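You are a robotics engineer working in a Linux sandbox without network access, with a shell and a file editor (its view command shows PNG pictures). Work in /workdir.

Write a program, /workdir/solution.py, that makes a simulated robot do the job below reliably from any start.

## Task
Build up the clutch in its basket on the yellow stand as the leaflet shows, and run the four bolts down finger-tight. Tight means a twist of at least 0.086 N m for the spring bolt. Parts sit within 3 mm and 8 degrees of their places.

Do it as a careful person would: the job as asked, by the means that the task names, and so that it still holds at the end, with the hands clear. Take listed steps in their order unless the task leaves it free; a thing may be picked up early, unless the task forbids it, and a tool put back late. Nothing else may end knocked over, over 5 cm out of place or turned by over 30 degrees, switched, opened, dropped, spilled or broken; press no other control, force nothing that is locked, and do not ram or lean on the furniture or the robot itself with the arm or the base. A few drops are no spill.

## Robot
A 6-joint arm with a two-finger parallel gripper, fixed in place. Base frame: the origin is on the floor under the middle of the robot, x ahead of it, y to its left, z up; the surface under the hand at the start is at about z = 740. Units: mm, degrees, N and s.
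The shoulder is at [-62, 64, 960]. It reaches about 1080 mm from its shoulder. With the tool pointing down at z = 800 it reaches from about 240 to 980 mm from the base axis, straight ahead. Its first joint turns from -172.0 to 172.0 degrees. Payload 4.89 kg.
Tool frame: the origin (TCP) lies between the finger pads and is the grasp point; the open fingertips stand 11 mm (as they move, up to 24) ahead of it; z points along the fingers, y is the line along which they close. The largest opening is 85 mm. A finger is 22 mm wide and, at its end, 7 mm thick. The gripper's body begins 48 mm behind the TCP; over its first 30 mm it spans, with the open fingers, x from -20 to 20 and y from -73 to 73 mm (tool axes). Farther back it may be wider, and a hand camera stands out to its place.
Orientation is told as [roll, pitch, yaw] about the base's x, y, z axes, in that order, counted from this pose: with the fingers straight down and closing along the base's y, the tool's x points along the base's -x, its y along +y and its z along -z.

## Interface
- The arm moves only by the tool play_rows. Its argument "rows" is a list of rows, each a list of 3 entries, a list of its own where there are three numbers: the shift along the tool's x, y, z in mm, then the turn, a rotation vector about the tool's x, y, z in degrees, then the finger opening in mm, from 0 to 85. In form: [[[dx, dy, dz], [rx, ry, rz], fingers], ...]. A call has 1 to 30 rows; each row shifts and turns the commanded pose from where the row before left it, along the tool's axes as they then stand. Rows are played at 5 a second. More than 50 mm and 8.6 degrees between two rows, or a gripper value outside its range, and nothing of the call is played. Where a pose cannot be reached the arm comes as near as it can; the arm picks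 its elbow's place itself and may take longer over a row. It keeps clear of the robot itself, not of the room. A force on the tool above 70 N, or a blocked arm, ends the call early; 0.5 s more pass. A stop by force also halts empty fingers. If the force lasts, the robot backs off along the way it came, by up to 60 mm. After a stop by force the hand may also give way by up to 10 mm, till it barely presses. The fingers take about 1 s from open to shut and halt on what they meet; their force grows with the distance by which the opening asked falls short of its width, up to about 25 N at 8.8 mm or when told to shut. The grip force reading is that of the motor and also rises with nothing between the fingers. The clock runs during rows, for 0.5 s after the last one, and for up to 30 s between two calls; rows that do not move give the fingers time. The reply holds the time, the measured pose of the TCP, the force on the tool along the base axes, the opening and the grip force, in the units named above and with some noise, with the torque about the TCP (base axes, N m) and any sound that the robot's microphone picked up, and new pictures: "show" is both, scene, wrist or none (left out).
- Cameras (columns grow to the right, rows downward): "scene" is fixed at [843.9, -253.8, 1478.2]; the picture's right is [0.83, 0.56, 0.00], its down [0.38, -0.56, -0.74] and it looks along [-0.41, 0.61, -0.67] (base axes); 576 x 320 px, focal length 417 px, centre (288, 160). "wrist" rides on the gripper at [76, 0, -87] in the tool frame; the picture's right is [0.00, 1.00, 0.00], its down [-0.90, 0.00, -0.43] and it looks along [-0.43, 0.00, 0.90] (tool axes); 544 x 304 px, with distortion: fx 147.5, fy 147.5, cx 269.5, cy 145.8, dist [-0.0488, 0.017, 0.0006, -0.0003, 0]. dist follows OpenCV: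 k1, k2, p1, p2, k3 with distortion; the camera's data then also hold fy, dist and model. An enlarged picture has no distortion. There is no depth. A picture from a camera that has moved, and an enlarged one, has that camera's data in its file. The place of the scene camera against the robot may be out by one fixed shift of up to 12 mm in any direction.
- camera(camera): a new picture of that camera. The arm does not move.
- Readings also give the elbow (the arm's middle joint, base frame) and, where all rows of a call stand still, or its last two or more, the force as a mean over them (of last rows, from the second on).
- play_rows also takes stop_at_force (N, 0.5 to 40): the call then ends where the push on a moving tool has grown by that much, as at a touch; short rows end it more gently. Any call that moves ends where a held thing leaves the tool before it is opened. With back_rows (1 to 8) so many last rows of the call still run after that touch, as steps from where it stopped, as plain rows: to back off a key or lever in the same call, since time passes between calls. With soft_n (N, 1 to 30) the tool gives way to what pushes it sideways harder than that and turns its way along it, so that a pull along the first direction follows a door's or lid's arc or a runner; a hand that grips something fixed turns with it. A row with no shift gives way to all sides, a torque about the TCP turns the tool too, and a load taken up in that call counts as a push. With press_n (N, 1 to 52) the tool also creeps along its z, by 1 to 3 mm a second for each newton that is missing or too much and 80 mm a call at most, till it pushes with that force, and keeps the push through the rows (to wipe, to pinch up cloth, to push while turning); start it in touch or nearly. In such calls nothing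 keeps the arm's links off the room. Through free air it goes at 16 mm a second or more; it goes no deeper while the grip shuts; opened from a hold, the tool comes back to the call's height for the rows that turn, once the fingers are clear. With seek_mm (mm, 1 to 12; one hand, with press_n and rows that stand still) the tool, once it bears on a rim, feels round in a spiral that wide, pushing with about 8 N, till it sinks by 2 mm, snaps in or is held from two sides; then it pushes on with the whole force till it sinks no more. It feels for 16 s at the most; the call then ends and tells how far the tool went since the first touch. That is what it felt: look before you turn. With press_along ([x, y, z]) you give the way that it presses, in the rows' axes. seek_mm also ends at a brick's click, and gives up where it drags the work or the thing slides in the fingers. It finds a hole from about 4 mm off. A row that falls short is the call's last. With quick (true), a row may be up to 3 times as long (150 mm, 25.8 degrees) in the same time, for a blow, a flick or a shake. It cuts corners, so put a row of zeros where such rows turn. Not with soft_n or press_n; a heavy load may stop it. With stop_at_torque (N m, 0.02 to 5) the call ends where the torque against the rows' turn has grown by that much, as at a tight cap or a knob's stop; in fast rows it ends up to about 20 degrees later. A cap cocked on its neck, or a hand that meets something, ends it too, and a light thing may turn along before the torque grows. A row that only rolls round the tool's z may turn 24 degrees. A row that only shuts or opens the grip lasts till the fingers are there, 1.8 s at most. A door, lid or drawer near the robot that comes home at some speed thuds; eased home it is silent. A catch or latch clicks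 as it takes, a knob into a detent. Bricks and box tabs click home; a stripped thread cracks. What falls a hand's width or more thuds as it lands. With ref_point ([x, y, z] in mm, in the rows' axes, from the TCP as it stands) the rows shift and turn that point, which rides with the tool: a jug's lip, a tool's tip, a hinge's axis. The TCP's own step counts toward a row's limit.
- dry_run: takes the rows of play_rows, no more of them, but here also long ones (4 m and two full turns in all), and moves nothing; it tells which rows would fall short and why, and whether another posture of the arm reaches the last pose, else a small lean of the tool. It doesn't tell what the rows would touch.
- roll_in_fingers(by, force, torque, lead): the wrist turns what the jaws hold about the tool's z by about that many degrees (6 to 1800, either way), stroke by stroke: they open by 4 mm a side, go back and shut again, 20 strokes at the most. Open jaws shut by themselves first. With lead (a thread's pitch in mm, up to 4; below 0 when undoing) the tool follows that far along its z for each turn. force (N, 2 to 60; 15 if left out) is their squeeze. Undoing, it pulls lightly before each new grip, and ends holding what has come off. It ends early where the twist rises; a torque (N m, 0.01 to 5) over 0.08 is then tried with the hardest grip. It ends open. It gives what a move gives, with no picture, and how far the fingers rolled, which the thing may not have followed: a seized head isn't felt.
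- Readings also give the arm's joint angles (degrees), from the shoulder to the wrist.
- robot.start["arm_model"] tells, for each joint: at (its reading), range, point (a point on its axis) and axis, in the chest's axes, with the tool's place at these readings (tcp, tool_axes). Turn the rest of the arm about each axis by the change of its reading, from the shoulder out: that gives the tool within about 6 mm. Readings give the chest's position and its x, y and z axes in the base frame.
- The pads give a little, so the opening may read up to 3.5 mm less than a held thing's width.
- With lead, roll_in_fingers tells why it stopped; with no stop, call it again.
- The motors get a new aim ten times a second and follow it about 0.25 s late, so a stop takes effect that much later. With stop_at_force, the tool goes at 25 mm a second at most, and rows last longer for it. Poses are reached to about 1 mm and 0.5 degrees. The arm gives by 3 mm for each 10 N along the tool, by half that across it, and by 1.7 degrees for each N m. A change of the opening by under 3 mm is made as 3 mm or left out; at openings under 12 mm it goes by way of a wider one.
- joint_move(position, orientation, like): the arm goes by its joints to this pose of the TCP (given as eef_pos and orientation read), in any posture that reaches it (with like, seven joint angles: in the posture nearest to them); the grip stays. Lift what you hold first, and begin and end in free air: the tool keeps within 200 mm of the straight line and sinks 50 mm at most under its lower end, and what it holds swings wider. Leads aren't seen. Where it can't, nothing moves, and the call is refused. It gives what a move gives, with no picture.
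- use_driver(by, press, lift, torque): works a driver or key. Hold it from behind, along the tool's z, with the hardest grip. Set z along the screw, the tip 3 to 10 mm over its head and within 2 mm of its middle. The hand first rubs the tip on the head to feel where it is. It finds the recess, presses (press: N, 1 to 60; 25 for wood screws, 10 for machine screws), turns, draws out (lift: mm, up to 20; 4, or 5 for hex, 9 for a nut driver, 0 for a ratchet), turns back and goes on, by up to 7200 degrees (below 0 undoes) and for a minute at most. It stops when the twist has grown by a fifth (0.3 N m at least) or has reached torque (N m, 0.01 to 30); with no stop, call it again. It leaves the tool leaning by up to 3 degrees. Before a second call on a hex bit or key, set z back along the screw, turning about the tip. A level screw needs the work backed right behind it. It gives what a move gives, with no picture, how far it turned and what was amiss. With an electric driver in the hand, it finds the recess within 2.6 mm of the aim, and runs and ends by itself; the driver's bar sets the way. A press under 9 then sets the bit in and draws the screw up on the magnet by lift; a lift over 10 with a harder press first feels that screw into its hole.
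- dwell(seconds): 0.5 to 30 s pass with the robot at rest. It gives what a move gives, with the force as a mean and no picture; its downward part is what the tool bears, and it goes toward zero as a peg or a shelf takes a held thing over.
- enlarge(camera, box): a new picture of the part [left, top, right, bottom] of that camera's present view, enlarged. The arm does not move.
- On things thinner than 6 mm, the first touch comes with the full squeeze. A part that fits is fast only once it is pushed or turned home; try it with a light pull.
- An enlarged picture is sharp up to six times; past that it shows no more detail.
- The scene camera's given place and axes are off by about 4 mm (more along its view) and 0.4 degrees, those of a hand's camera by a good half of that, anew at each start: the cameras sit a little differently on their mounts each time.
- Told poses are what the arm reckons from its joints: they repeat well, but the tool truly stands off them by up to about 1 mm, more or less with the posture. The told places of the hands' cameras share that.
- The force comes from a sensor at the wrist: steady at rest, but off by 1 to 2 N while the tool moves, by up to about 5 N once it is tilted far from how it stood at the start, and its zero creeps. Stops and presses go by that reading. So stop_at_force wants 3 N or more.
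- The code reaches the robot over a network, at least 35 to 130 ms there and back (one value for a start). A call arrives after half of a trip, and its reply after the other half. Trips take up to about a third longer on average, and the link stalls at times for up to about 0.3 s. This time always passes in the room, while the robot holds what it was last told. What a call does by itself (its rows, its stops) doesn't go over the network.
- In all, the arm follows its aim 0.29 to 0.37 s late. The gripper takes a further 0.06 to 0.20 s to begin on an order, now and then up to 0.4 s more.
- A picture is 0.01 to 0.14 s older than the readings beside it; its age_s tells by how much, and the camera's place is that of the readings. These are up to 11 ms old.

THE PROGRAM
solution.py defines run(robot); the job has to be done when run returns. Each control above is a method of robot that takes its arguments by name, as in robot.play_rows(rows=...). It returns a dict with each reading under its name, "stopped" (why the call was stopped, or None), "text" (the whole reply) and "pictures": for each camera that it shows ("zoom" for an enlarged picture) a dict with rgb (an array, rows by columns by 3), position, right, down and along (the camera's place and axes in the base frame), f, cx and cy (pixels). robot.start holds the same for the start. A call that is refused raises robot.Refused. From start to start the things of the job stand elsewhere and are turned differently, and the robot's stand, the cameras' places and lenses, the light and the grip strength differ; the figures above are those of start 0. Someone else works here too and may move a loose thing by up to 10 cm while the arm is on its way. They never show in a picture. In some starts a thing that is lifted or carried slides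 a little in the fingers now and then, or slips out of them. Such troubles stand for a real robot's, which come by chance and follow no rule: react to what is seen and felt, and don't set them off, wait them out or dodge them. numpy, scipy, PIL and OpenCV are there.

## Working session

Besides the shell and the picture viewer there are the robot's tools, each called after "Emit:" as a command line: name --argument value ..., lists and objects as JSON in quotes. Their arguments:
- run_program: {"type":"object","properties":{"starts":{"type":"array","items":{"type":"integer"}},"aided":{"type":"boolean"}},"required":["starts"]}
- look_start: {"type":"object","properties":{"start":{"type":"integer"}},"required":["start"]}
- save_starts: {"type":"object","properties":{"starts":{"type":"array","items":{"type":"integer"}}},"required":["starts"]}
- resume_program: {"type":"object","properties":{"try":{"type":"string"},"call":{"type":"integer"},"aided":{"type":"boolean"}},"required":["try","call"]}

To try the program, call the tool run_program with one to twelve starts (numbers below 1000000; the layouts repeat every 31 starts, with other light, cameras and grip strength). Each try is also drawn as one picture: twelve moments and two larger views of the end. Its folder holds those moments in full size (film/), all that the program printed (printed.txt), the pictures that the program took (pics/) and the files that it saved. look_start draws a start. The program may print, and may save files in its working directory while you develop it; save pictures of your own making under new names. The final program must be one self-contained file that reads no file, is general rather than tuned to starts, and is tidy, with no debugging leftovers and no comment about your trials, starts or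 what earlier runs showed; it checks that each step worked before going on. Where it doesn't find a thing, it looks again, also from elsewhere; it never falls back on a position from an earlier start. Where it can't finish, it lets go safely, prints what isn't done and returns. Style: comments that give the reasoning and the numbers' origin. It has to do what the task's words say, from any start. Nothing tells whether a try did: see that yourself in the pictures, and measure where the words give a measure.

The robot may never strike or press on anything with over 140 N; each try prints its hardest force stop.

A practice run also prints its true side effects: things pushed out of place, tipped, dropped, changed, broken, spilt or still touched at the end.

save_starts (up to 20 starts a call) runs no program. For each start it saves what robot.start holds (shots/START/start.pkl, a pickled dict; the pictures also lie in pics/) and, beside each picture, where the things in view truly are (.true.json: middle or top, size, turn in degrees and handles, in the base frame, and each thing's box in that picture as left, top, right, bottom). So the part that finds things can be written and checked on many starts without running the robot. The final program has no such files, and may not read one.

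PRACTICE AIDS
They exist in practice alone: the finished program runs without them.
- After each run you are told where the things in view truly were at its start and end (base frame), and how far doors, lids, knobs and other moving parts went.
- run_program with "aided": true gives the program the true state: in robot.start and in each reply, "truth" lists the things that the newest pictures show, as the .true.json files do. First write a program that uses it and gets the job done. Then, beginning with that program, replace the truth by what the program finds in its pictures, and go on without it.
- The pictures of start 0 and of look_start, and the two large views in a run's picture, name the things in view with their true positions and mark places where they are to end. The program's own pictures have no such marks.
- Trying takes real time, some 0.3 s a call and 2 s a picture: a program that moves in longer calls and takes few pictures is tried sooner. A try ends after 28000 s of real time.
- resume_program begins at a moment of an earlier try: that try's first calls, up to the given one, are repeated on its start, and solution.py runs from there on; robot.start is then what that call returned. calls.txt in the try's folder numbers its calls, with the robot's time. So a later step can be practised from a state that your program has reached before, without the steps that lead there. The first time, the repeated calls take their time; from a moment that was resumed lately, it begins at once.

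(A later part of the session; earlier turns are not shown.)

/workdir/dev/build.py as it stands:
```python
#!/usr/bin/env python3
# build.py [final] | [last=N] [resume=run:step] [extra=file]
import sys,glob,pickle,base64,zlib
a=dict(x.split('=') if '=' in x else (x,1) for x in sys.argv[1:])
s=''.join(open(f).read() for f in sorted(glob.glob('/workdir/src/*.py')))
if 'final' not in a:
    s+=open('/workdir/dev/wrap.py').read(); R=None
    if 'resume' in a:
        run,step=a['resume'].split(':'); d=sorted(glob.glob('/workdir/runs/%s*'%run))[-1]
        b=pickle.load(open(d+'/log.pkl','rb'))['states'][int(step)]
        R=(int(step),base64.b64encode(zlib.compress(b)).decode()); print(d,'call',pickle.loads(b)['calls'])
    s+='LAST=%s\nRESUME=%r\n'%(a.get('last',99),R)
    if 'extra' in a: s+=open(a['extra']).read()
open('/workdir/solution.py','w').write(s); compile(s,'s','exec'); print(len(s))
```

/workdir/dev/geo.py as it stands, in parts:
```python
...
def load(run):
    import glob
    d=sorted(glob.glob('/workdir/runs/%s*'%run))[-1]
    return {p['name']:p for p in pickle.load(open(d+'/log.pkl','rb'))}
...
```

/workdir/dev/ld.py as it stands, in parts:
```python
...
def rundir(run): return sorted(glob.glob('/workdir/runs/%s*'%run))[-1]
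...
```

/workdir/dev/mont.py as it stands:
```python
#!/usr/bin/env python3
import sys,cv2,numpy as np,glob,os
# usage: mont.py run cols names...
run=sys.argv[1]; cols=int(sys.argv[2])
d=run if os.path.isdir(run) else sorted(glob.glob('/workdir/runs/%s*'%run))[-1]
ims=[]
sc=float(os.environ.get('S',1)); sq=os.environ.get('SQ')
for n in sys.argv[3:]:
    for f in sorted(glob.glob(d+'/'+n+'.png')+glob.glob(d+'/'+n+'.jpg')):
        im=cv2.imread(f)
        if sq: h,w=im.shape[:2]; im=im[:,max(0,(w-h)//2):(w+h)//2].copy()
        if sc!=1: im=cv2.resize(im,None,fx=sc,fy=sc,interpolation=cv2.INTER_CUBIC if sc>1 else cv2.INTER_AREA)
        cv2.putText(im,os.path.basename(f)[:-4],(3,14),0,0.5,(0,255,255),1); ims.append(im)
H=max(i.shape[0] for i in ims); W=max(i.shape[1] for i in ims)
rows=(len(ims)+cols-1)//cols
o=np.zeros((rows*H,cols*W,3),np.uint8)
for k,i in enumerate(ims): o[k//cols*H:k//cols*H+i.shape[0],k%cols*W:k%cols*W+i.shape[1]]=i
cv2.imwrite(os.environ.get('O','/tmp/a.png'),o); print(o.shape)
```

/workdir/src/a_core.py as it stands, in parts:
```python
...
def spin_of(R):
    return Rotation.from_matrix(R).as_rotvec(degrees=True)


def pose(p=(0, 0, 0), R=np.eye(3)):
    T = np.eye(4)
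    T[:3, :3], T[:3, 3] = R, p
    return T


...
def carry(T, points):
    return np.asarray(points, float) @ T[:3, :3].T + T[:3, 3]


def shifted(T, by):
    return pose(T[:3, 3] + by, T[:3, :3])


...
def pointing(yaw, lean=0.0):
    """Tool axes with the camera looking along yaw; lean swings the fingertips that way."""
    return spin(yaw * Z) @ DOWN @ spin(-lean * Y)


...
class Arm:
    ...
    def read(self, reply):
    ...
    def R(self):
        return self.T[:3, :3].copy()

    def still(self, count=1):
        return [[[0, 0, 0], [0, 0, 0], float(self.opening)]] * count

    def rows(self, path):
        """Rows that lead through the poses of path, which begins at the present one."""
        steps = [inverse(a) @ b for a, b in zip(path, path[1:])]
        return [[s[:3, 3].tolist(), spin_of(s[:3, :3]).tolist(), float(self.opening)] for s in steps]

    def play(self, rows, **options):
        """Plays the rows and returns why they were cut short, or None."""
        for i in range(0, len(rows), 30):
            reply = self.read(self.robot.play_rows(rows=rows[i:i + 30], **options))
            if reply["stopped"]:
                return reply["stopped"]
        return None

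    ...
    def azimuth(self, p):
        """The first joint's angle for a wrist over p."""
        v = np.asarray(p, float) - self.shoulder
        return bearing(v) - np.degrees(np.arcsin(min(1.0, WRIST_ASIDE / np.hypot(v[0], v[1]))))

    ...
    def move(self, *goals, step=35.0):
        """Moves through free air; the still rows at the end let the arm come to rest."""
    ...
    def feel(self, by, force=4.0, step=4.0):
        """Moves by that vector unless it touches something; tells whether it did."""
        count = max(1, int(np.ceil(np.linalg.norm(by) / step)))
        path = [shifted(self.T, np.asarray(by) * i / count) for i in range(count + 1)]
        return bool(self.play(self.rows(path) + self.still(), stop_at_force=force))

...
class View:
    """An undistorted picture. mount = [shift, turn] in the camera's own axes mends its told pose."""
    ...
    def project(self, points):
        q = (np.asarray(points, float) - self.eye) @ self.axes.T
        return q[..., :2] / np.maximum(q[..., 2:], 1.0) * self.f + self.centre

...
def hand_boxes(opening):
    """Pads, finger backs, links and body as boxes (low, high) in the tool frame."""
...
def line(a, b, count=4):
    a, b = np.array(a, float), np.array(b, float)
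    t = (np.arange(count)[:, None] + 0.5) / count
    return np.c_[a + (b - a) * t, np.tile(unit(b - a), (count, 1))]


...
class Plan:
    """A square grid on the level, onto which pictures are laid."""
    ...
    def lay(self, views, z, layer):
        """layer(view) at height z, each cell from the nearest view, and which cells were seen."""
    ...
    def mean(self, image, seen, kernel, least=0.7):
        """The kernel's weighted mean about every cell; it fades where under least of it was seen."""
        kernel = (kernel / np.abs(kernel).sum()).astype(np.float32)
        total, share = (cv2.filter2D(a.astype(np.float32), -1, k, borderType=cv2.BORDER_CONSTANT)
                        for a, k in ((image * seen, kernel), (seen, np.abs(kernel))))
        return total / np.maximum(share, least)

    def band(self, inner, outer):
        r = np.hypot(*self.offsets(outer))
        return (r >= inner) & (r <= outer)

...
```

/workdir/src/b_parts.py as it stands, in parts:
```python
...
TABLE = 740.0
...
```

Emit:
run_program --starts '[0,1,3]' --aided true

```text
start 0: the program ran to its end; ended at 1530 s after 908 calls; force stops 105, the hardest at 85 N; side effects: none; picture: runs/009_start0/film.png
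truly, at the start (base frame, mm): clutch basket middle [420.0, 370.0, 766.0], turned 0.0 degrees; thrust washer middle [173.0, 319.0, 758.0], turned -1.0 degrees; clutch hub middle [281.0, 186.0, 772.0], turned -67.0 degrees; friction plate middle [96.0, 246.0, 758.0], turned -1.0 degrees; steel plate middle [757.0, 265.0, 758.0], turned 0.0 degrees; friction plate middle [99.0, 396.0, 758.0], turned -1.0 degrees; steel plate middle [757.0, 415.0, 758.0], turned 0.0 degrees; friction plate middle [249.0, 392.0, 758.0], turned -1.0 degrees; pressure plate middle [629.0, 400.0, 760.0], turned -83.0 degrees; lifter pin middle [665.0, 222.0, 760.0], turned 164.0 degrees; clutch spring middle [639.0, 314.0, 761.0], turned 112.0 degrees; clutch spring middle [470.0, 260.0, 752.0], turned 59.0 degrees; clutch spring middle [464.0, 491.0, 752.0], turned 99.0 degrees; clutch spring middle [680.0, 165.0, 748.0], turned -172.0 degrees; spring bolt middle [655.0, 265.0, 764.0], turned 0.0 degrees; spring bolt middle [607.0, 313.0, 764.0], turned 0.0 degrees
truly, at the end (base frame, mm): clutch basket middle [426.0, 365.0, 766.0], turned 0.0 degrees; clutch hub middle [426.0, 365.0, 791.0], turned 0.0 degrees; friction plate middle [96.0, 246.0, 758.0], turned -1.0 degrees; steel plate middle [423.0, 371.0, 791.0], turned -45.0 degrees; friction plate middle [426.0, 365.0, 776.0], turned -45.0 degrees; steel plate middle [426.0, 364.0, 779.0], turned 44.0 degrees; friction plate middle [426.0, 365.0, 773.0], turned -45.0 degrees; pressure plate middle [629.0, 400.0, 760.0], turned -83.0 degrees; lifter pin middle [665.0, 222.0, 760.0], turned 164.0 degrees; clutch spring middle [639.0, 314.0, 761.0], turned 112.0 degrees; clutch spring middle [470.0, 260.0, 752.0], turned 59.0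 degrees; clutch spring middle [464.0, 491.0, 752.0], turned 99.0 degrees; clutch spring middle [680.0, 165.0, 748.0], turned -172.0 degrees; spring bolt middle [655.0, 265.0, 764.0], turned 0.0 degrees; spring bolt middle [607.0, 313.0, 764.0], turned 0.0 degrees; spring bolt middle [528.0, 267.0, 750.0], turned -131.0 degrees
g again: the steel plate does not go on.
[817 1365]    feel True went 3.5 of 7.8 [0.6 0.  1.5]
[819 1369]  set down [762.4 419.2 759.2] lean -0
[826 1382]  locate steel plate [762. 419.] -> [763.3 420.2 757.2] y-1.3 t0.1 mid [763.3 420.2 758.2] 0.98 TRUE [763.0, 420.0, 758.0] y-1.0 t0 z[757.0, 759.0]
[826 1382]  grip yaw -1 lean -0 w14.2 seat True merit 2.0 H [ -0.  -45.2  22.3] askew 0
[835 1400]  picked w13.3 [ 0.1 -0.4  0.1]
[837 1407]   in hand moved [0.14 1.25 0.02] [0.2 0.2 0. ] share 0.94
[837 1407]   aim off [0. 0. 0.] share 0.16
[841 1412] STOPPED stopped in row 2: the force on the tool passed its limit at 83 N (the readings are from after the stop); the commanded pose is now the measured one
[845 1418]    feel True went 2.2 of 7.0 [-0.3  0.2  0.1]
[848 1422]   in hand moved [0.01 0.1  0.03] [0.  0.2 0.1] share 0.93
[848 1422]   aim off [0. 0. 0.] share 0.18
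[852 1428] STOPPED stopped in row 3: the force on the tool passed its limit at 77 N (the readings are from after the stop); the commanded pose is now the measured one
[856 1433]    feel True went 2.9 of 7.0 [-1.1  0.8  1.4]
[865 1446]  inserted [423.8 370.2 795.1] y44.6 t0.5 left 1.0
[873 1462]    feel True went 3.7 of 29.0 [ 1.  -1.   1.9]
[874 1464]  stack 52.32
[874 1464] TROUBLE the steel plate is not home | last refit ('steel plate', '[422.  371.1 822.3] y44.9 t0.1', '[421.9 371.2 822.3] y44.8 t0.2', np.float64(0.93))
Trying again: the steel plate is not home.
[881 1476]  locate steel plate [757. 264.] -> [757.2 264.9 756.9] y-0.1 t0.1 mid [757.2 264.9 757.9] 0.99 TRUE [757.0, 265.0, 758.0] y0.0 t0 z[757.0, 759.0]
[881 1476]  grip yaw 90 lean -0 w14.2 seat True merit 2.0 H [  0.  -45.2  22.3] askew 0
[892 1498]  picked w13.3 [0.3 0.  0.2]
[894 1504]   in hand moved [0.6  1.25 0.07] [ 0.4 -0.1 -0.7] share 0.95
[894 1504]   aim off [-0.14  0.41 -0.  ] share 0.33
[900 1513]  inserted [421.2 371.6 794.9] y-45.1 t0.1 left -0.1
[905 1523]    feel True went 2.0 of 29.0 [0.8 0.  2.3]
[906 1525]  stack 54.85
[906 1525] TROUBLE the steel plate is not home | last refit ('steel plate', '[420.9 372.  822.6] y-45.4 t0.1', '[419.6 372.4 822.5] y-44.7 t0.2', np.float64(0.95))
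Trying again: the steel plate is not home.
Stopped, as the steel plate is not home. Not done: fit a steel plate, fit a friction plate, fit a steel plate, fit a friction plate, fit the pressure plate, find the small parts, fit a spring, fit a spring, fit a spring, fit a spring, set a bolt in its post, run a bolt down.
[908 1530] END

start 1: the program ran to its end; ended at 519 s after 276 calls; force stops 3, the hardest at 76 N; side effects: none; picture: runs/009_start1/film.png
truly, at the start (base frame, mm): clutch basket middle [414.0, 518.0, 766.0], turned -9.0 degrees; thrust washer middle [143.0, 426.0, 758.0], turned 2.0 degrees; clutch hub middle [220.0, 353.0, 772.0], turned 2.0 degrees; friction plate middle [70.0, 349.0, 758.0], turned 2.0 degrees; steel plate middle [757.0, 365.0, 758.0], turned 0.0 degrees; friction plate middle [65.0, 498.0, 758.0], turned 2.0 degrees; steel plate middle [757.0, 515.0, 758.0], turned 0.0 degrees; friction plate middle [215.0, 503.0, 758.0], turned 2.0 degrees; pressure plate middle [607.0, 515.0, 760.0], turned 0.0 degrees; lifter pin middle [601.0, 281.0, 751.0], turned 7.0 degrees; clutch spring middle [854.0, 428.0, 748.0], turned 94.0 degrees; clutch spring middle [443.0, 319.0, 752.0], turned 24.0 degrees; clutch spring middle [400.0, 329.0, 752.0], turned 94.0 degrees; clutch spring middle [597.0, 400.0, 761.0], turned 36.0 degrees; spring bolt middle [678.0, 482.0, 759.0], turned 134.0 degrees; spring bolt middle [629.0, 352.0, 759.0], turned -35.0 degrees
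truly, at the end (base frame, mm): clutch basket middle [416.0, 513.0, 766.0], turned -9.0 degrees; clutch hub middle [417.0, 513.0, 791.0], turned -9.0 degrees; friction plate middle [413.0, 518.0, 793.0], turned -54.0 degrees; steel plate middle [757.0, 365.0, 758.0], turned 0.0 degrees; friction plate middle [416.0, 513.0, 776.0], turned -54.0 degrees; steel plate middle [757.0, 515.0, 758.0], turned 0.0 degrees; pressure plate middle [607.0, 515.0, 760.0], turned 0.0 degrees; lifter pin middle [601.0, 281.0, 751.0], turned 7.0 degrees; clutch spring middle [854.0, 428.0, 748.0], turned 94.0 degrees; clutch spring middle [443.0, 319.0, 752.0], turned 24.0 degrees; clutch spring middle [400.0, 329.0, 752.0], turned 94.0 degrees; clutch spring middle [597.0, 400.0, 761.0], turned 36.0 degrees; spring bolt middle [678.0, 482.0, 759.0], turned 134.0 degrees; spring bolt middle [629.0, 352.0, 759.0], turned -35.0 degrees; spring bolt middle [548.0, 340.0, 759.0], turned -153.0 degrees; spring bolt middle [684.0, 377.0, 759.0], turned 6.0 degrees
ight | last refit ('friction plate', '[415.3 516.5 821.8] y-54.0 t0.6', '[416.7 516.6 822.3] y-53.9 t1.1', np.float64(0.84))
Trying again: no friction plate is in sight.
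[235 435] survey stee(758,515 0.92) stee(758,363 0.72) pres(610,515 1.08) spri(595,395 0.90) spri(400,326 0.82) spri(847,430 0.82) spri(444,314 0.80) bolt(680,485 0.86) bolt(685,373 0.85) bolt(549,335 0.75) bolt(634,353 0.75) bolt(-135,705 0.29) lift(603,286 0.65) lift(731,400 0.54) leaflet
[235 435] TROUBLE no friction plate is in sight | last refit ('friction plate', '[415.3 516.5 821.8] y-54.0 t0.6', '[416.7 516.6 822.3] y-53.9 t1.1', np.float64(0.84))
Trying again: no friction plate is in sight.
[248 460] survey stee(757,366 0.97) stee(757,514 0.85) pres(606,513 1.05) spri(858,425 0.93) spri(440,319 0.92) spri(400,328 0.85) spri(840,423 0.71) spri(598,401 0.63) bolt(634,353 0.92) bolt(549,333 0.90) bolt(685,372 0.87) bolt(679,485 0.83) bolt(-29,576 0.63) lift(601,281 0.91) lift(751,318 0.49) leaflet
[248 460] TROUBLE no friction plate is in sight | last refit ('friction plate', '[415.3 516.5 821.8] y-54.0 t0.6', '[416.7 516.6 822.3] y-53.9 t1.1', np.float64(0.84))
Trying again: no friction plate is in sight.
[261 485] survey stee(757,513 1.04) stee(758,364 0.87) pres(606,513 1.13) spri(596,400 0.92) spri(849,429 0.91) spri(443,319 0.86) spri(402,326 0.81) bolt(687,373 0.93) bolt(680,484 0.90) bolt(548,335 0.87) bolt(634,353 0.82) lift(599,284 0.72) lift(715,376 0.53) leaflet
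[261 485] TROUBLE no friction plate is in sight | last refit ('friction plate', '[415.3 516.5 821.8] y-54.0 t0.6', '[416.7 516.6 822.3] y-53.9 t1.1', np.float64(0.84))
Trying again: no friction plate is in sight.
[274 509] survey stee(757,513 0.86) stee(758,363 0.84) pres(608,513 1.15) spri(852,426 0.95) spri(444,317 0.92) spri(400,329 0.86) spri(599,399 0.78) bolt(686,372 0.92) bolt(635,352 0.91) bolt(678,484 0.89) bolt(549,336 0.88) bolt(-2,605 0.37) lift(605,282 0.79) lift(714,347 0.61) leaflet
[274 509] TROUBLE no friction plate is in sight | last refit ('friction plate', '[415.3 516.5 821.8] y-54.0 t0.6', '[416.7 516.6 822.3] y-53.9 t1.1', np.float64(0.84))
Trying again: no friction plate is in sight.
Stopped, as no friction plate is in sight. Not done: fit a friction plate, fit a steel plate, fit a friction plate, fit a steel plate, fit a friction plate, fit the pressure plate, find the small parts, fit a spring, fit a spring, fit a spring, fit a spring, set a bolt in its post, run a bolt down.
[276 519] END

start 3: the program ran to its end; ended at 322 s after 207 calls; force stops 0; side effects: none; picture: runs/009_start3/film.png
truly, at the start (base frame, mm): clutch basket middle [23.0, 633.0, 766.0], turned 42.0 degrees; thrust washer middle [-129.0, 423.0, 758.0], turned 45.0 degrees; clutch hub middle [30.0, 405.0, 772.0], turned -14.0 degrees; friction plate middle [-129.0, 317.0, 758.0], turned 45.0 degrees; steel plate middle [348.0, 793.0, 758.0], turned 45.0 degrees; friction plate middle [-235.0, 423.0, 758.0], turned 45.0 degrees; steel plate middle [242.0, 899.0, 758.0], turned 45.0 degrees; friction plate middle [-129.0, 529.0, 758.0], turned 45.0 degrees; pressure plate middle [136.0, 793.0, 760.0], turned 45.0 degrees; lifter pin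 middle [242.0, 687.0, 762.0], turned 45.0 degrees; clutch spring middle [170.0, 963.0, 748.0], turned 41.0 degrees; clutch spring middle [115.0, 532.0, 752.0], turned 91.0 degrees; clutch spring middle [171.0, 561.0, 752.0], turned -66.0 degrees; clutch spring middle [324.0, 700.0, 761.0], turned 0.0 degrees; spring bolt middle [284.0, 734.0, 759.0], turned -47.0 degrees; spring bolt middle [383.0, 870.0, 750.0], turned -62.0 degrees
truly, at the end (base frame, mm): clutch basket middle [23.0, 633.0, 766.0], turned 42.0 degrees; thrust washer middle [-129.0, 423.0, 758.0], turned 45.0 degrees; clutch hub middle [30.0, 405.0, 772.0], turned -14.0 degrees; friction plate middle [-129.0, 317.0, 758.0], turned 45.0 degrees; steel plate middle [348.0, 793.0, 758.0], turned 45.0 degrees; friction plate middle [-235.0, 423.0, 758.0], turned 45.0 degrees; steel plate middle [242.0, 899.0, 758.0], turned 45.0 degrees; friction plate middle [-129.0, 529.0, 758.0], turned 45.0 degrees; pressure plate middle [136.0, 793.0, 760.0], turned 45.0 degrees; lifter pin middle [242.0, 687.0, 762.0], turned 45.0 degrees; clutch spring middle [170.0, 963.0, 748.0], turned 41.0 degrees; clutch spring middle [115.0, 532.0, 752.0], turned 91.0 degrees; clutch spring middle [171.0, 561.0, 752.0], turned -66.0 degrees; clutch spring middle [324.0, 700.0, 761.0], turned 0.0 degrees; spring bolt middle [284.0, 734.0, 759.0], turned -47.0 degrees; spring bolt middle [383.0, 870.0, 750.0], turned -62.0 degrees
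[0 0] == STEP 0 find the stand cpu 0
[27 43] TROUBLE the yellow stand was not found | last refit 
Trying again: the yellow stand was not found.
[54 84] TROUBLE the yellow stand was not found | last refit 
Trying again: the yellow stand was not found.
[79 122] TROUBLE the yellow stand was not found | last refit 
Trying again: the yellow stand was not found.
[104 161] TROUBLE the yellow stand was not found | last refit 
Trying again: the yellow stand was not found.
[129 200] TROUBLE the yellow stand was not found | last refit 
Trying again: the yellow stand was not found.
[154 239] TROUBLE the yellow stand was not found | last refit 
Trying again: the yellow stand was not found.
[181 280] TROUBLE the yellow stand was not found | last refit 
Trying again: the yellow stand was not found.
[206 319] TROUBLE the yellow stand was not found | last refit 
Trying again: the yellow stand was not found.
Stopped, as the yellow stand was not found. Not done: find the stand, measure the stand, find the parts, fit the thrust washer, fit the hub, fit a friction plate, fit a steel plate, fit a friction plate, fit a steel plate, fit a friction plate, fit the pressure plate, find the small parts, fit a spring, fit a spring, fit a spring, fit a spring, set a bolt in its post, run a bolt down.
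[207 322] END
```

```bash
cd /workdir; head -75 runs/009_start1/printed.txt | cut -c1-210
```

```text
[0 0] == STEP 0 find the stand cpu 0
[4 6] stand [418.5 519.5 740. ] y-10.0 t0.0 [149.49 147.12 137.08]
[5 8] == STEP 1 measure the stand cpu 1
[18 35]    feel True went 12.2 of 20.0 [ 0.4 -0.3  0.5]
[19 37] cal [414.9 517.7 739.9] y-9.1 t0.0 [-1.31 -2.72 -3.66  0.04 -0.27 -0.03]
[20 38] == STEP 2 find the parts cpu 2
[32 55] survey thru(143,424 0.93) hub(221,356 0.83) fric(215,502 0.98) fric(67,497 0.86) fric(71,345 0.68) stee(758,513 1.02) stee(758,364 0.96) pres(607,514 1.13) spri(852,427 0.93) spri(600,396 0.92) spri(444
[33 72] == STEP 3 fit the thrust washer cpu 17
[39 80]  locate thrust washer [144. 425.] -> [143.8 425.7 756.7] y-0.0 t1.1 mid [143.8 425.7 757.7] 0.89 TRUE [143.0, 426.0, 758.0] y2.0 t0 z[757.0, 759.0]
[39 80]  grip yaw 60 lean -0 w38.0 seat True merit 2.0 H [ 0.   0.  20.6] askew 0
[51 102]  picked w37.4 [-0.5 -0.4 -0.8]
[53 107]   in hand moved [-0.88 -0.45 -0.08] [ 0.1 -0.8 -0. ] share 0.89
[53 107]   aim off [-0.29 -0.3  -0.  ] share 0.92
[61 120]    feel True went 21.6 of 25.0 [-0.1 -0.2  0.4]
[61 120]  inserted [415.  517.9 768.5] y-53.9 t0.3 left 1.5
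[67 132]  confirmed thrust washer [414.7 517.4 766.9] y-9.1 t0.7 0.92 TRUE [414.0, 518.0, 767.0] y-21.0 t0 z[766.0, 768.0]
[68 134] == STEP 4 fit the hub cpu 18
[74 143]  locate hub [221. 356.] -> [221.  352.8 748.9] y1.8 t0.2 mid [220.9 352.8 772.4] 0.80 TRUE [220.0, 353.0, 772.0] y2.0 t0 z[749.0, 796.0]
[74 143]  grip yaw 47 lean -0 w63.0 seat True merit 0.0 H [ 0.   0.  48.9] askew 0
[82 159]  picked w63.3 [-0.3 -0.3 -2.1]
[84 164]   in hand moved [-0.46 -0.37 -0.02] [ 0.2 -0.2 -0.4] share 0.79
[84 164]   aim off [-0.25 -0.18  0.  ] share 0.74
[87 170]    feel True went 26.4 of 29.0 [-0.4 -0.5 -2. ]
[87 170]  inserted [414.6 518.  768.2] y-9.4 t0.3 left 0.3
[93 183]  confirmed hub [414.4 517.5 768.1] y-9.6 t0.1 0.81 TRUE [413.0, 518.0, 791.0] y-10.0 t0 z[768.0, 815.0]
[96 191]    feel True went 15.0 of 29.0 [-2.1  0.9 -0.2]
[97 194]  stack 41.08
[98 196] == STEP 5 fit a friction plate cpu 20
[104 203]  locate friction plate [215. 502.] -> [216.2 503.  756.4] y1.8 t0.2 mid [216.2 503.  757.9] 0.88 TRUE [215.0, 503.0, 758.0] y2.0 t0 z[757.0, 760.0]
[104 203]  grip yaw -268 lean -0 w18.0 seat True merit 2.0 H [  0.  -50.3  22.2] askew 0
[115 222]  picked w17.0 [-0.1 -0.2 -1.2]
[117 228]   in hand moved [-1.33 -1.02 -0.48] [0.7 0.2 0.4] share 0.93
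[117 228]   aim off [-0.69 -0.27  0.  ] share 0.81
[120 232] STOPPED stopped in row 3: the force on the tool passed its limit at 70 N (the readings are from after the stop); the commanded pose is now the measured one
[123 236] STOPPED stopped in row 3: the force on the tool passed its limit at 74 N (the readings are from after the stop); the commanded pose is now the measured one
[125 239]    feel True went 0.5 of 7.0 [-0.6 -0.3  0.9]
[128 244]   in hand moved [ 0.05  0.02 -0.12] [ 0.2 -0.2 -0.1] share 0.91
[128 244]   aim off [-0.72 -0.05 -0.  ] share 0.81
[131 248] STOPPED stopped in row 3: the force on the tool passed its limit at 76 N (the readings are from after the stop); the commanded pose is now the measured one
[136 255]    feel True went 1.9 of 7.0 [-0.5  0.8 -0.7]
[145 267]  inserted [415.6 519.4 793. ] y-54.0 t0.2 left 1.2
[150 280]    feel True went 14.8 of 29.0 [-1.2 -0.4  0. ]
[151 282]  stack 41.61
[151 282] TROUBLE the friction plate is not home | last refit ('friction plate', '[415.  517.  810.4] y-54.2 t0.6', '[414.9 517.  810.5] y-54.1 t0.4', np.float64(0.91))
Trying again: the friction plate is not home.
[158 293]  locate friction plate [ 67. 497.] -> [ 66.3 498.  756.6] y1.8 t0.2 mid [ 66.3 498.  758.1] 0.91 TRUE [65.0, 498.0, 758.0] y2.0 t0 z[757.0, 760.0]
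[158 293]  grip yaw -268 lean -0 w18.0 seat True merit 2.0 H [  0.  -50.3  22.2] askew 0
[165 307]  picked w17.0 [-0.7  0.5 -1. ]
[167 313]   in hand moved [-0.96 -0.66 -0.34] [1.1 1.1 0.7] share 0.81
[167 313]   aim off [-0.44 -0.41  0.  ] share 0.84
[175 324]  inserted [413.7 515.9 791.3] y-54.2 t0.3 left -0.3
[182 339]    feel True went 10.2 of 29.0 [0.1 0.  0.7]
[183 342]  stack 46.48
[183 342] TROUBLE the friction plate is not home | last refit ('friction plate', '[414.6 516.1 819.7] y-54.1 t0.3', '[415.7 516.1 820.1] y-54.8 t1.7', np.float64(0.81))
Trying again: the friction plate is not home.
[190 353]  locate friction plate [ 71. 345.] -> [ 71.1 348.3 756.6] y1.9 t0.2 mid [ 71.1 348.3 758.1] 0.90 TRUE [70.0, 349.0, 758.0] y2.0 t0 z[757.0, 760.0]
[190 353]  grip yaw -268 lean -0 w18.0 seat True merit 2.0 H [ -0.  -50.3  22.2] askew 0
[198 368]  picked w17.0 [-0.6  0.3 -0.3]
[200 375]   in hand moved [-1.17 -0.75 -0.45] [ 0.8  0.2 -0.1] share 0.84
[200 375]   aim off [0. 0. 0.] share 0.29
[203 380]  inserted [414.5 517.8 791.8] y-54.0 t0.4 left -0.0
[208 390]    feel True went 1.1 of 29.0 [-0.4 -0.2  0.6]
[209 393]  stack 55.28
[209 393] TROUBLE the friction plate is not home | last refit ('friction plate', '[415.3 516.5 821.8] y-54.0 t0.6', '[416.7 516.6 822.3] y-53.9 t1.1', np.float64(0.84))
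Trying again: the friction plate is not home.
[222 410] survey stee(757,514 0.87) stee(758,363 0.84) pres(608,513 1.15) spri(856,426 0.95) spri(444,318 0.92) spri(400,329 0.85) spri(595,399 0.79) bolt(685,373 0.92) bolt(635,353 0.92) bolt(679,484 0.90) bol
[222 410] TROUBLE no friction plate is in sight | last refit ('friction plate', '[415.3 516.5 821.8] y-54.0 t0.6', '[416.7 516.6 822.3] y-53.9 t1.1', np.float64(0.84))
Trying again: no friction plate is in sight.
[235 435] survey stee(758,515 0.92) stee(758,363 0.72) pres(610,515 1.08) spri(595,395 0.90) spri(400,326 0.82) spri(847,430 0.82) spri(444,314 0.80) bolt(680,485 0.86) bolt(685,373 0.85) bolt(549,335 0.75) bol
[235 435] TROUBLE no friction plate is in sight | last refit ('friction plate', '[415.3 516.5 821.8] y-54.0 t0.6', '[416.7 516.6 822.3] y-53.9 t1.1', np.float64(0.84))
Trying again: no friction plate is in sight.
[248 460] survey stee(757,366 0.97) stee(757,514 0.85) pres(606,513 1.05) spri(858,425 0.93) spri(440,319 0.92) spri(400,328 0.85) spri(840,423 0.71) spri(598,401 0.63) bolt(634,353 0.92) bolt(549,333 0.90) bol
[248 460] TROUBLE no friction plate is in sight | last refit ('friction plate', '[415.3 516.5 821.8] y-54.0 t0.6', '[416.7 516.6 822.3] y-53.9 t1.1', np.float64(0.84))
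Trying again: no friction plate is in sight.
[261 485] survey stee(757,513 1.04) stee(758,364 0.87) pres(606,513 1.13) spri(596,400 0.92) spri(849,429 0.91) spri(443,319 0.86) spri(402,326 0.81) bolt(687,373 0.93) bolt(680,484 0.90) bolt(548,335 0.87) bol
```

```bash
cd /workdir; head -62 runs/009_start0/printed.txt | cut -c1-190; ls runs/009_start3/pics | head -20
```

```text
[0 0] == STEP 0 find the stand cpu 0
[4 6] stand [418.5 368.8 740. ] y0.0 t0.0 [228.61 210.15 190.64]
[5 8] == STEP 1 measure the stand cpu 1
[18 36]    feel True went 12.4 of 20.0 [ 0.2  0.  -0.1]
[19 38] cal [420.3 370.4 739.7] y-0.1 t0.0 [ 0.25 -0.16  5.5   0.03 -0.03 -0.03]
[20 39] == STEP 2 find the parts cpu 2
[32 55] survey thru(171,320 1.07) hub(281,189 0.87) fric(249,393 0.93) fric(99,397 0.59) fric(95,243 0.48) stee(757,414 0.97) stee(757,263 0.92) pres(627,401 1.08) spri(636,314 0.91) spri(46
[33 71] == STEP 3 fit the thrust washer cpu 17
[39 82]  locate thrust washer [172. 320.] -> [172.8 319.9 756.5] y0.0 t0.7 mid [172.8 319.9 757.5] 0.83 TRUE [173.0, 319.0, 758.0] y-1.0 t0 z[757.0, 759.0]
[39 82]  grip yaw 45 lean -0 w38.0 seat True merit 2.0 H [ 0.   0.  20.6] askew 0
[47 98]  picked w38.1 [ 0.2 -0.3 -0.4]
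[49 103]   in hand moved [0.53 0.91 0.08] [-0.3 -0.5  0. ] share 0.91
[49 103]   aim off [-0.21 -0.18 -0.  ] share 0.84
[52 109]    feel True went 21.1 of 25.0 [0.5 0.2 0.9]
[52 109]  inserted [420.  370.3 768.7] y-45.2 t0.1 left 2.0
[58 123]  confirmed thrust washer [420.7 370.7 766.5] y-0.1 t0.4 0.86 TRUE [420.0, 370.0, 767.0] y-1.0 t0 z[766.0, 768.0]
[59 125] == STEP 4 fit the hub cpu 18
[65 134]  locate hub [282. 190.] -> [280.9 187.2 748.7] y22.7 t0.2 mid [280.9 187.2 772.2] 0.79 TRUE [281.0, 186.0, 772.0] y-67.0 t0 z[749.0, 796.0]
[65 134]  grip yaw -22 lean -0 w63.0 seat True merit 0.0 H [ 0.   0.  48.9] askew 0
[77 156]  picked w63.3 [ 0.2  0.2 -2.3]
[79 160]   in hand moved [-0.34  0.71  0.14] [0.1 0.1 0.4] share 0.76
[79 160]   aim off [-0.14 -0.47  0.  ] share 0.78
[83 168]    feel True went 27.0 of 29.0 [ 0.1  0.1 -1.8]
[83 168]  inserted [420.  370.5 767.6] y89.7 t0.4 left -0.1
[89 182]  confirmed hub [420.8 370.8 767.7] y89.8 t0.2 0.75 TRUE [421.0, 370.0, 791.0] y0.0 t0 z[768.0, 815.0]
[92 191]    feel True went 13.4 of 29.0 [ 0.5 -1.   0.3]
[93 193]  stack 42.42
[94 196] == STEP 5 fit a friction plate cpu 20
[100 203]  locate friction plate [250. 394.] -> [249.5 393.1 756.4] y-1.3 t0.1 mid [249.5 393.1 757.9] 0.88 TRUE [249.0, 392.0, 758.0] y-1.0 t0 z[757.0, 760.0]
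[100 203]  grip yaw 89 lean -0 w18.0 seat True merit 2.0 H [ -0.  -50.3  22.2] askew 0
[112 225]  picked w17.1 [ 0.4 -0.1 -0.4]
[114 230]   in hand moved [-0.51  0.25  0.03] [ 0.7 -0.4 -1. ] share 0.91
[114 230]   aim off [-0.49 -0.21 -0.  ] share 0.83
[125 246]   in hand moved [-0.03  0.1  -0.13] [ 0.1  0.1 -0. ] share 0.88
[125 246]   aim off [ 0.5  -1.19 -0.  ] share 0.79
[128 251] STOPPED stopped in row 3: the force on the tool passed its limit at 80 N (the readings are from after the stop); the commanded pose is now the measured one
[131 255] STOPPED stopped in row 3: the force on the tool passed its limit at 81 N (the readings are from after the stop); the commanded pose is now the measured one
[133 257]    feel True went 0.7 of 7.0 [0.1 0.8 2.6]
[136 262] STOPPED stopped in row 3: the force on the tool passed its limit at 80 N (the readings are from after the stop); the commanded pose is now the measured one
[139 266] STOPPED stopped in row 3: the force on the tool passed its limit at 84 N (the readings are from after the stop); the commanded pose is now the measured one
[142 270]    feel True went 0.4 of 7.0 [-2.3 -1.3  6.2]
[145 275] STOPPED stopped in row 3: the force on the tool passed its limit at 79 N (the readings are from after the stop); the commanded pose is now the measured one
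[148 279] STOPPED stopped in row 3: the force on the tool passed its limit at 79 N (the readings are from after the stop); the commanded pose is now the measured one
[151 282]    feel True went 1.2 of 7.0 [-0.2  0.2  5.5]
[154 288] STOPPED stopped in row 3: the force on the tool passed its limit at 70 N (the readings are from after the stop); the commanded pose is now the measured one
[159 294]    feel True went 1.3 of 7.0 [-1.5  2.8 -0.8]
[167 305]    feel True went 2.6 of 7.0 [ 0.2  0.8 -0.7]
[171 311]  inserted [420.3 370.8 792.2] y-44.8 t0.1 left 0.5
[177 324]    feel True went 9.4 of 29.0 [ 0.8  0.6 -0.1]
[178 326]  stack 47.15
[178 326] TROUBLE the friction plate is not home | last refit ('friction plate', '[425.  364.7 816.5] y-45.4 t0.6', '[425.  364.8 816.6] y-45.4 t0.8', np.float64(0.88))
Trying again: the friction plate is not home.
[185 337]  locate friction plate [ 99. 397.] -> [ 99.4 396.4 756.3] y-1.3 t0.2 mid [ 99.4 396.5 757.8] 0.84 TRUE [99.0, 396.0, 758.0] y-1.0 t0 z[757.0, 760.0]
[185 337]  grip yaw 89 lean -0 w18.0 seat True merit 2.0 H [  0.  -50.3  22.2] askew 0
[197 358]  picked w17.1 [ 0.7  0.3 -0.4]
[199 364]   in hand moved [-0.3   0.45 -0.03] [ 0.  -0.1 -0.6] share 0.88
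[199 364]   aim off [ 0.42 -1.35  0.  ] share 0.90
[207 376]    feel True went 5.6 of 7.0 [-1.   1.3  0.3]
[207 376]  inserted [420.8 370.7 793.6] y-44.9 t0.1 left 2.0
[215 392]    feel True went 10.5 of 29.0 [ 0.7 -0.1  0.5]
[216 394]  stack 46.35
[217 396] == STEP 6 fit a steel plate cpu 23
000_scene.json
000_scene.png
000_wrist.json
000_wrist.png
004_zoom.json
004_zoom.png
006_zoom.json
006_zoom.png
007_scene.json
007_scene.png
009_zoom.json
009_zoom.png
012_zoom.json
012_zoom.png
013_scene.json
013_scene.png
015_zoom.json
015_zoom.png
018_zoom.json
018_zoom.png
```

```bash
cd /workdir; python3 dev/mont.py 009_start3 2 pics/004_zoom pics/006_zoom pics/000_scene pics/009_zoom; cat runs/009_start3/pics/004_zoom.json | head -30; head -8 runs/009_start3/calls.txt | cut -c1-200
```

```text
(640, 1152, 3)
{"position": [-0.4, 623.3, 1166.7], "right": [-0.9932, 0.1163, -0.0002], "down": [0.1048, 0.8967, 0.4301], "along": [0.0502, 0.4272, -0.9027], "f": 144.2, "cx": 271.7, "cy": 147.4, "age_s": 0.041}1 1.3 s play_rows
2 5.2 s play_rows
3 5.2 s enlarge
4 6.9 s play_rows
5 7.0 s enlarge
6 7.4 s camera
7 8.8 s play_rows
8 8.8 s enlarge
```

View /tmp/a.png

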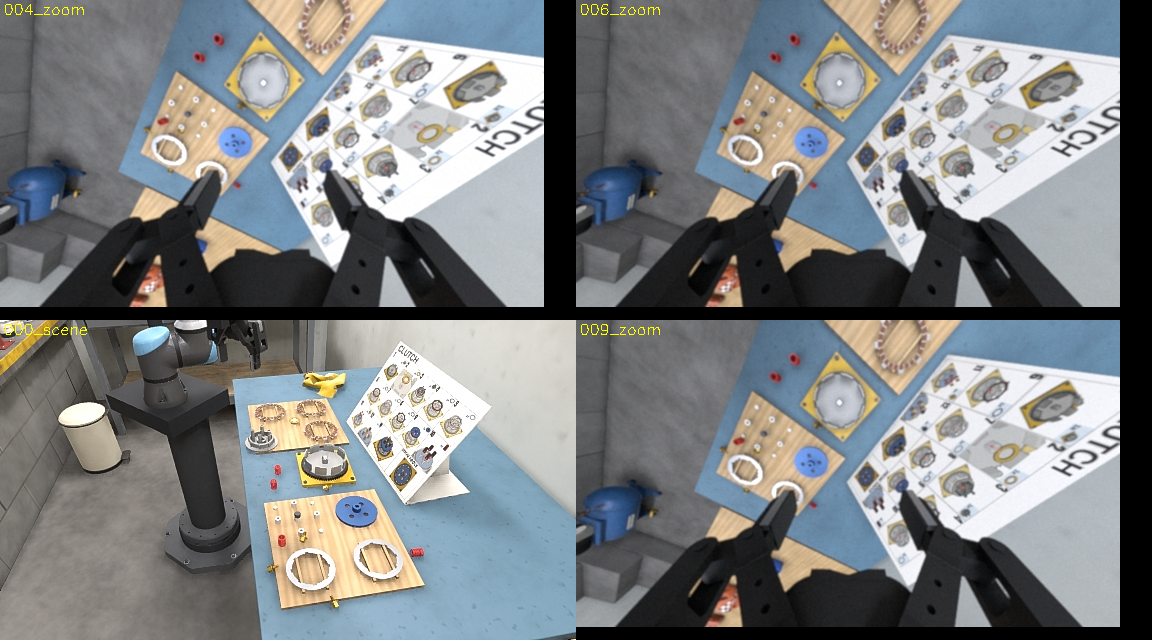

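```bash
cd /workdir; cat >> dev/ld.py <<'E'
def logged(run):
    return pickle.load(open(rundir(run)+'/log.pkl','rb'))
def state_of(L,step):
    return pickle.loads(L['states'][step])
def view_at(L,call,mount=np.zeros(6),white=np.ones(3)):
    e=[e for e in L['views'] if e['call']<=call][-1]; told=e['told']
    return View(dict(rgb=cv2.imdecode(e['png'],1),f=e['f'],cx=e['centre'][0],cy=e['centre'][1],position=told[:3,3],right=told[:3,0],down=told[:3,1],along=told[:3,2]),mount,white,e['hand'],e['opening'])
def views_of(L,lo,hi):
    s=state_of(L,max(L['states']))['eyes']
    return [view_at(L,e['call'],s['mount'],s['white']) for e in L['views'] if lo<=e['call']<=hi]
E
python3 - <<'E'
exec(open('/workdir/dev/ld.py').read())
for run,c in (('009_start3',(23,633)),('009_start0',(420,370)),('009_start1',(414,518))):
    L=logged(run); v=view_at(L,3)
    plan=Plan(np.array(c,float),200,4.0)
    y,seen=plan.lay([v],TABLE+12,lambda v:v.hue['gold'])
    print([plan.mean(y,seen,plan.band(*r))[50,50].round(2) for r in ((68,82),(0,50),(112,130),(80,100))])
L=logged('009_start1'); vs=views_of(L,50,60); v=vs[0]
print([ (e['call'],round(e['opening'])) for e in L['views']][:30])
v=view_at(L,3); im=cv2.resize(v.rgb[:,:,::-1],None,fx=3,fy=3,interpolation=cv2.INTER_CUBIC)
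im=np.uint8(255*(im/255.)**.55)
for lo,hi in hand_boxes(85)[[1,2,3,5,6,7]]:
    C=np.where([[i&1,i&2,i&4] for i in range(8)],hi,lo); uv=v.project(carry(v.hand,C))
    for i in range(8):
        for b in (1,2,4):
            if not i&b: cv2.line(im,tuple(np.int32((uv[i]+.5)*3)),tuple(np.int32((uv[i|b]+.5)*3)),(0,255,0),1)
cv2.imwrite('/tmp/a.png',im[450:900,400:1300])
E
```

```text
[np.float32(0.14), np.float32(-0.0), np.float32(0.0), np.float32(0.1)]
[np.float32(0.39), np.float32(-0.0), np.float32(0.01), np.float32(0.18)]
[np.float32(0.31), np.float32(-0.0), np.float32(-0.0), np.float32(0.1)]
[(3, 85), (4, 85), (7, 85), (9, 85), (12, 85), (14, 85), (16, 85), (22, 85), (23, 85), (25, 85), (26, 85), (28, 85), (29, 85), (31, 85), (32, 85), (35, 85), (37, 85), (39, 85), (41, 85), (53, 37), (65, 85), (67, 85), (70, 85), (72, 85), (74, 85), (76, 85), (84, 63), (91, 85), (93, 85), (100, 85)]
```

View /tmp/a.png

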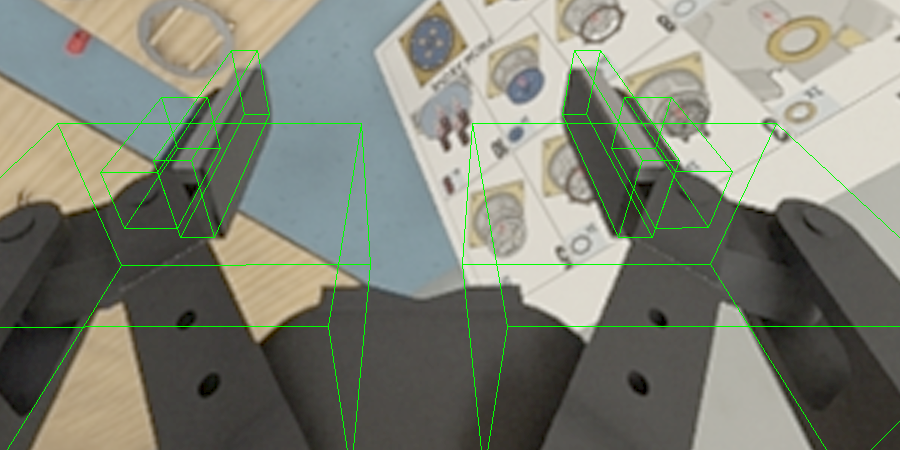

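```bash
cd /workdir; ls runs/007_start1 | head -40; SQ=1 S=1.3 python3 dev/mont.py 007_start1 3 'clutch hub_done' '*0_done' '*1_done' '*2_done' '*3_done' '*4_done'
```

```text
calls.txt
clutch hub_done.png
clutch hub_held.png
clutch hub_over.png
clutch hub_see.png
clutchhub_done.png
clutchhub_held.png
clutchhub_over.png
clutchhub_see.png
film
film.png
friction plate#0_done.png
friction plate#0_held.png
friction plate#0_over.png
friction plate#0_see.png
friction plate#2_done.png
friction plate#2_held.png
friction plate#2_over.png
friction plate#2_see.png
friction plate#4_done.png
friction plate#4_held.png
friction plate#4_over.png
friction plate#4_see.png
frictionplate0_done.png
frictionplate0_held.png
frictionplate0_over.png
frictionplate0_see.png
frictionplate2_done.png
frictionplate2_held.png
frictionplate2_over.png
frictionplate2_see.png
frictionplate4_done.png
frictionplate4_held.png
frictionplate4_over.png
frictionplate4_see.png
log.pkl
pics
printed.txt
solution.py
steel plate#1_done.png
(1596, 1197, 3)
```

View /tmp/a.png

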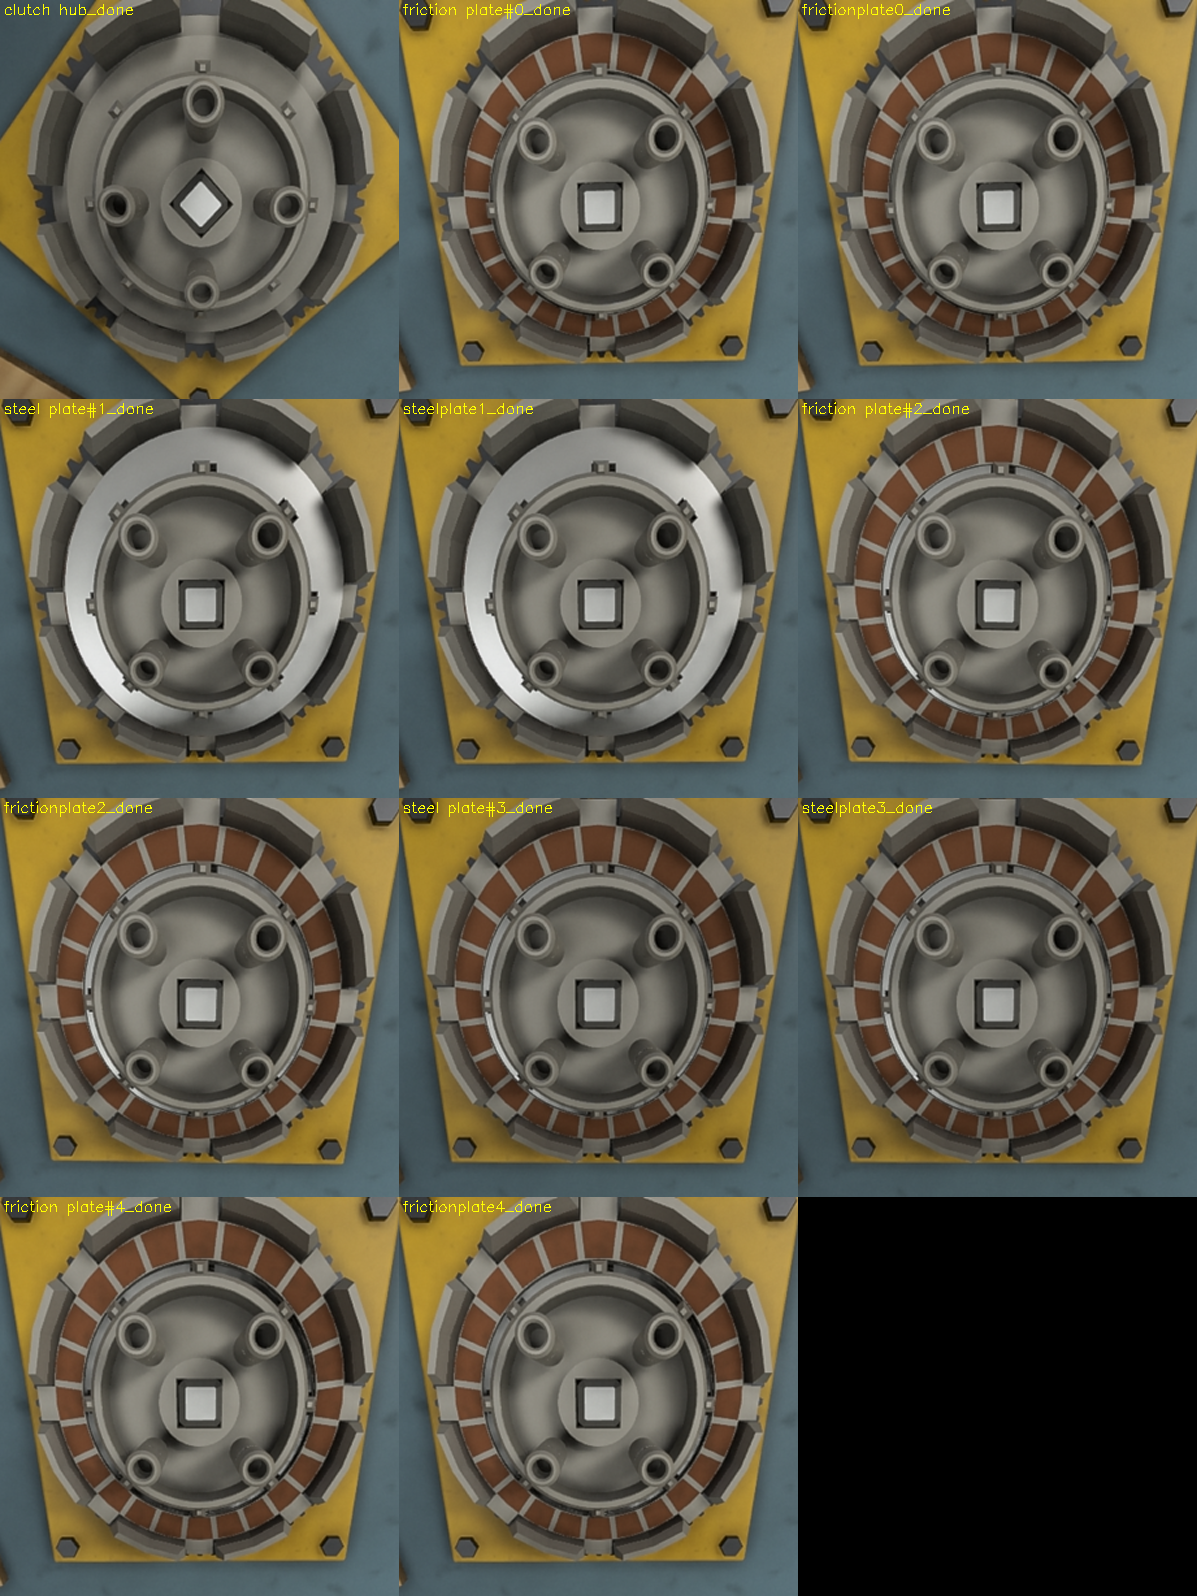

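```bash
cd /workdir; ls -l --time-style=full-iso runs/009_start0/pics/*.png | awk '{print $7,$9}' | sed -n '1~14p' | cut -c1-8,19-; ls -l --time-style=full-iso runs/009_start*/log.pkl runs/009_start*/film.png | awk '{print $5,$7,$9}'; sed -n 33,68p runs/009_start1/calls.txt | cut -c1-60 | paste - - - -; grep -c . runs/009_start0/calls.txt; grep STEP runs/009_start0/printed.txt
```

```text
00:00:00 runs/009_start0/pics/000_scene.png
00:00:00 runs/009_start0/pics/036_zoom.png
00:00:00 runs/009_start0/pics/099_zoom.png
00:00:00 runs/009_start0/pics/254_zoom.png
00:00:00 runs/009_start0/pics/470_zoom.png
00:00:00 runs/009_start0/pics/696_zoom.png
00:00:00 runs/009_start0/pics/937_zoom.png
1646293 00:00:00.000000000 runs/009_start0/film.png
25788701 01:05:40.450956608 runs/009_start0/log.pkl
1536914 00:00:00.000000000 runs/009_start1/film.png
21566812 00:24:05.962837356 runs/009_start1/log.pkl
1511446 00:00:00.000000000 runs/009_start3/film.png
23070247 00:18:52.382822365 runs/009_start3/log.pkl
33 71.6 s play_rows	34 75.1 s play_rows	35 75.2 s enlarge	36 77.5 s play_rows
37 77.6 s enlarge	38 79.9 s play_rows	39 79.9 s enlarge	40 85.4 s play_rows
41 85.4 s enlarge	42 87.4 s play_rows	43 88.7 s play_rows	44 90.0 s play_rows
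45 91.3 s play_rows	46 92.6 s play_rows	47 93.9 s play_rows	48 95.2 s play_rows
49 97.3 s play_rows	50 99.3 s play_rows	51 101.6 s play_rows	52 107.1 s play_rows
53 107.1 s enlarge	54 109.3 s play_rows	55 110.6 s play_rows	56 111.9 s play_rows
57 113.2 s play_rows	58 114.5 s play_rows	59 115.8 s play_rows	60 117.1 s play_rows
61 119.8 s play_rows	62 121.1 s play_rows	63 123.4 s play_rows	64 127.7 s play_rows
65 127.8 s enlarge	66 132.5 s play_rows	67 132.5 s enlarge	68 133.9 s play_rows
908
[0 0] == STEP 0 find the stand cpu 0
[5 8] == STEP 1 measure the stand cpu 1
[20 39] == STEP 2 find the parts cpu 2
[33 71] == STEP 3 fit the thrust washer cpu 17
[59 125] == STEP 4 fit the hub cpu 18
[94 196] == STEP 5 fit a friction plate cpu 20
[217 396] == STEP 6 fit a steel plate cpu 23
```

```bash
cd /workdir; cat > dev/x1.py <<'E'
def run(robot):
    arm=Arm(robot); p0=arm.p; rng=np.random.default_rng(1)
    def err(g): return '%s%s'%((arm.p-g[:3,3]).round(1),spin_of(arm.R@g[:3,:3].T).round(1))
    for k in range(7):
        g=pose(np.r_[p0[:2]+rng.uniform(-120,60,2)*[1,1],900],pointing(arm.azimuth(p0)+rng.uniform(-70,70),[0,0,0,0,0,-50,35][k]))
        arm.move(shifted(g,40*Z),g); o=['move '+err(g)]
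        arm.play(arm.still(2)); o.append('still '+err(g))
        for i in range(3):
            if k%2: arm.play(arm.rows([arm.T,shifted(g,2*Z),g])+arm.still())
            else: arm.play(arm.rows([arm.T,shifted(g,6*Z),shifted(g,3*Z),g])+arm.still(2))
            o.append(err(g))
        for d in (10,20,30):
            arm.feel(-10*Z); o.append('feel '+err(shifted(g,-d*Z)))
        print(k,arm.reply['time'],'\n  '.join(o))
E
python3 dev/build.py extra=dev/x1.py
```

```text
87567
```

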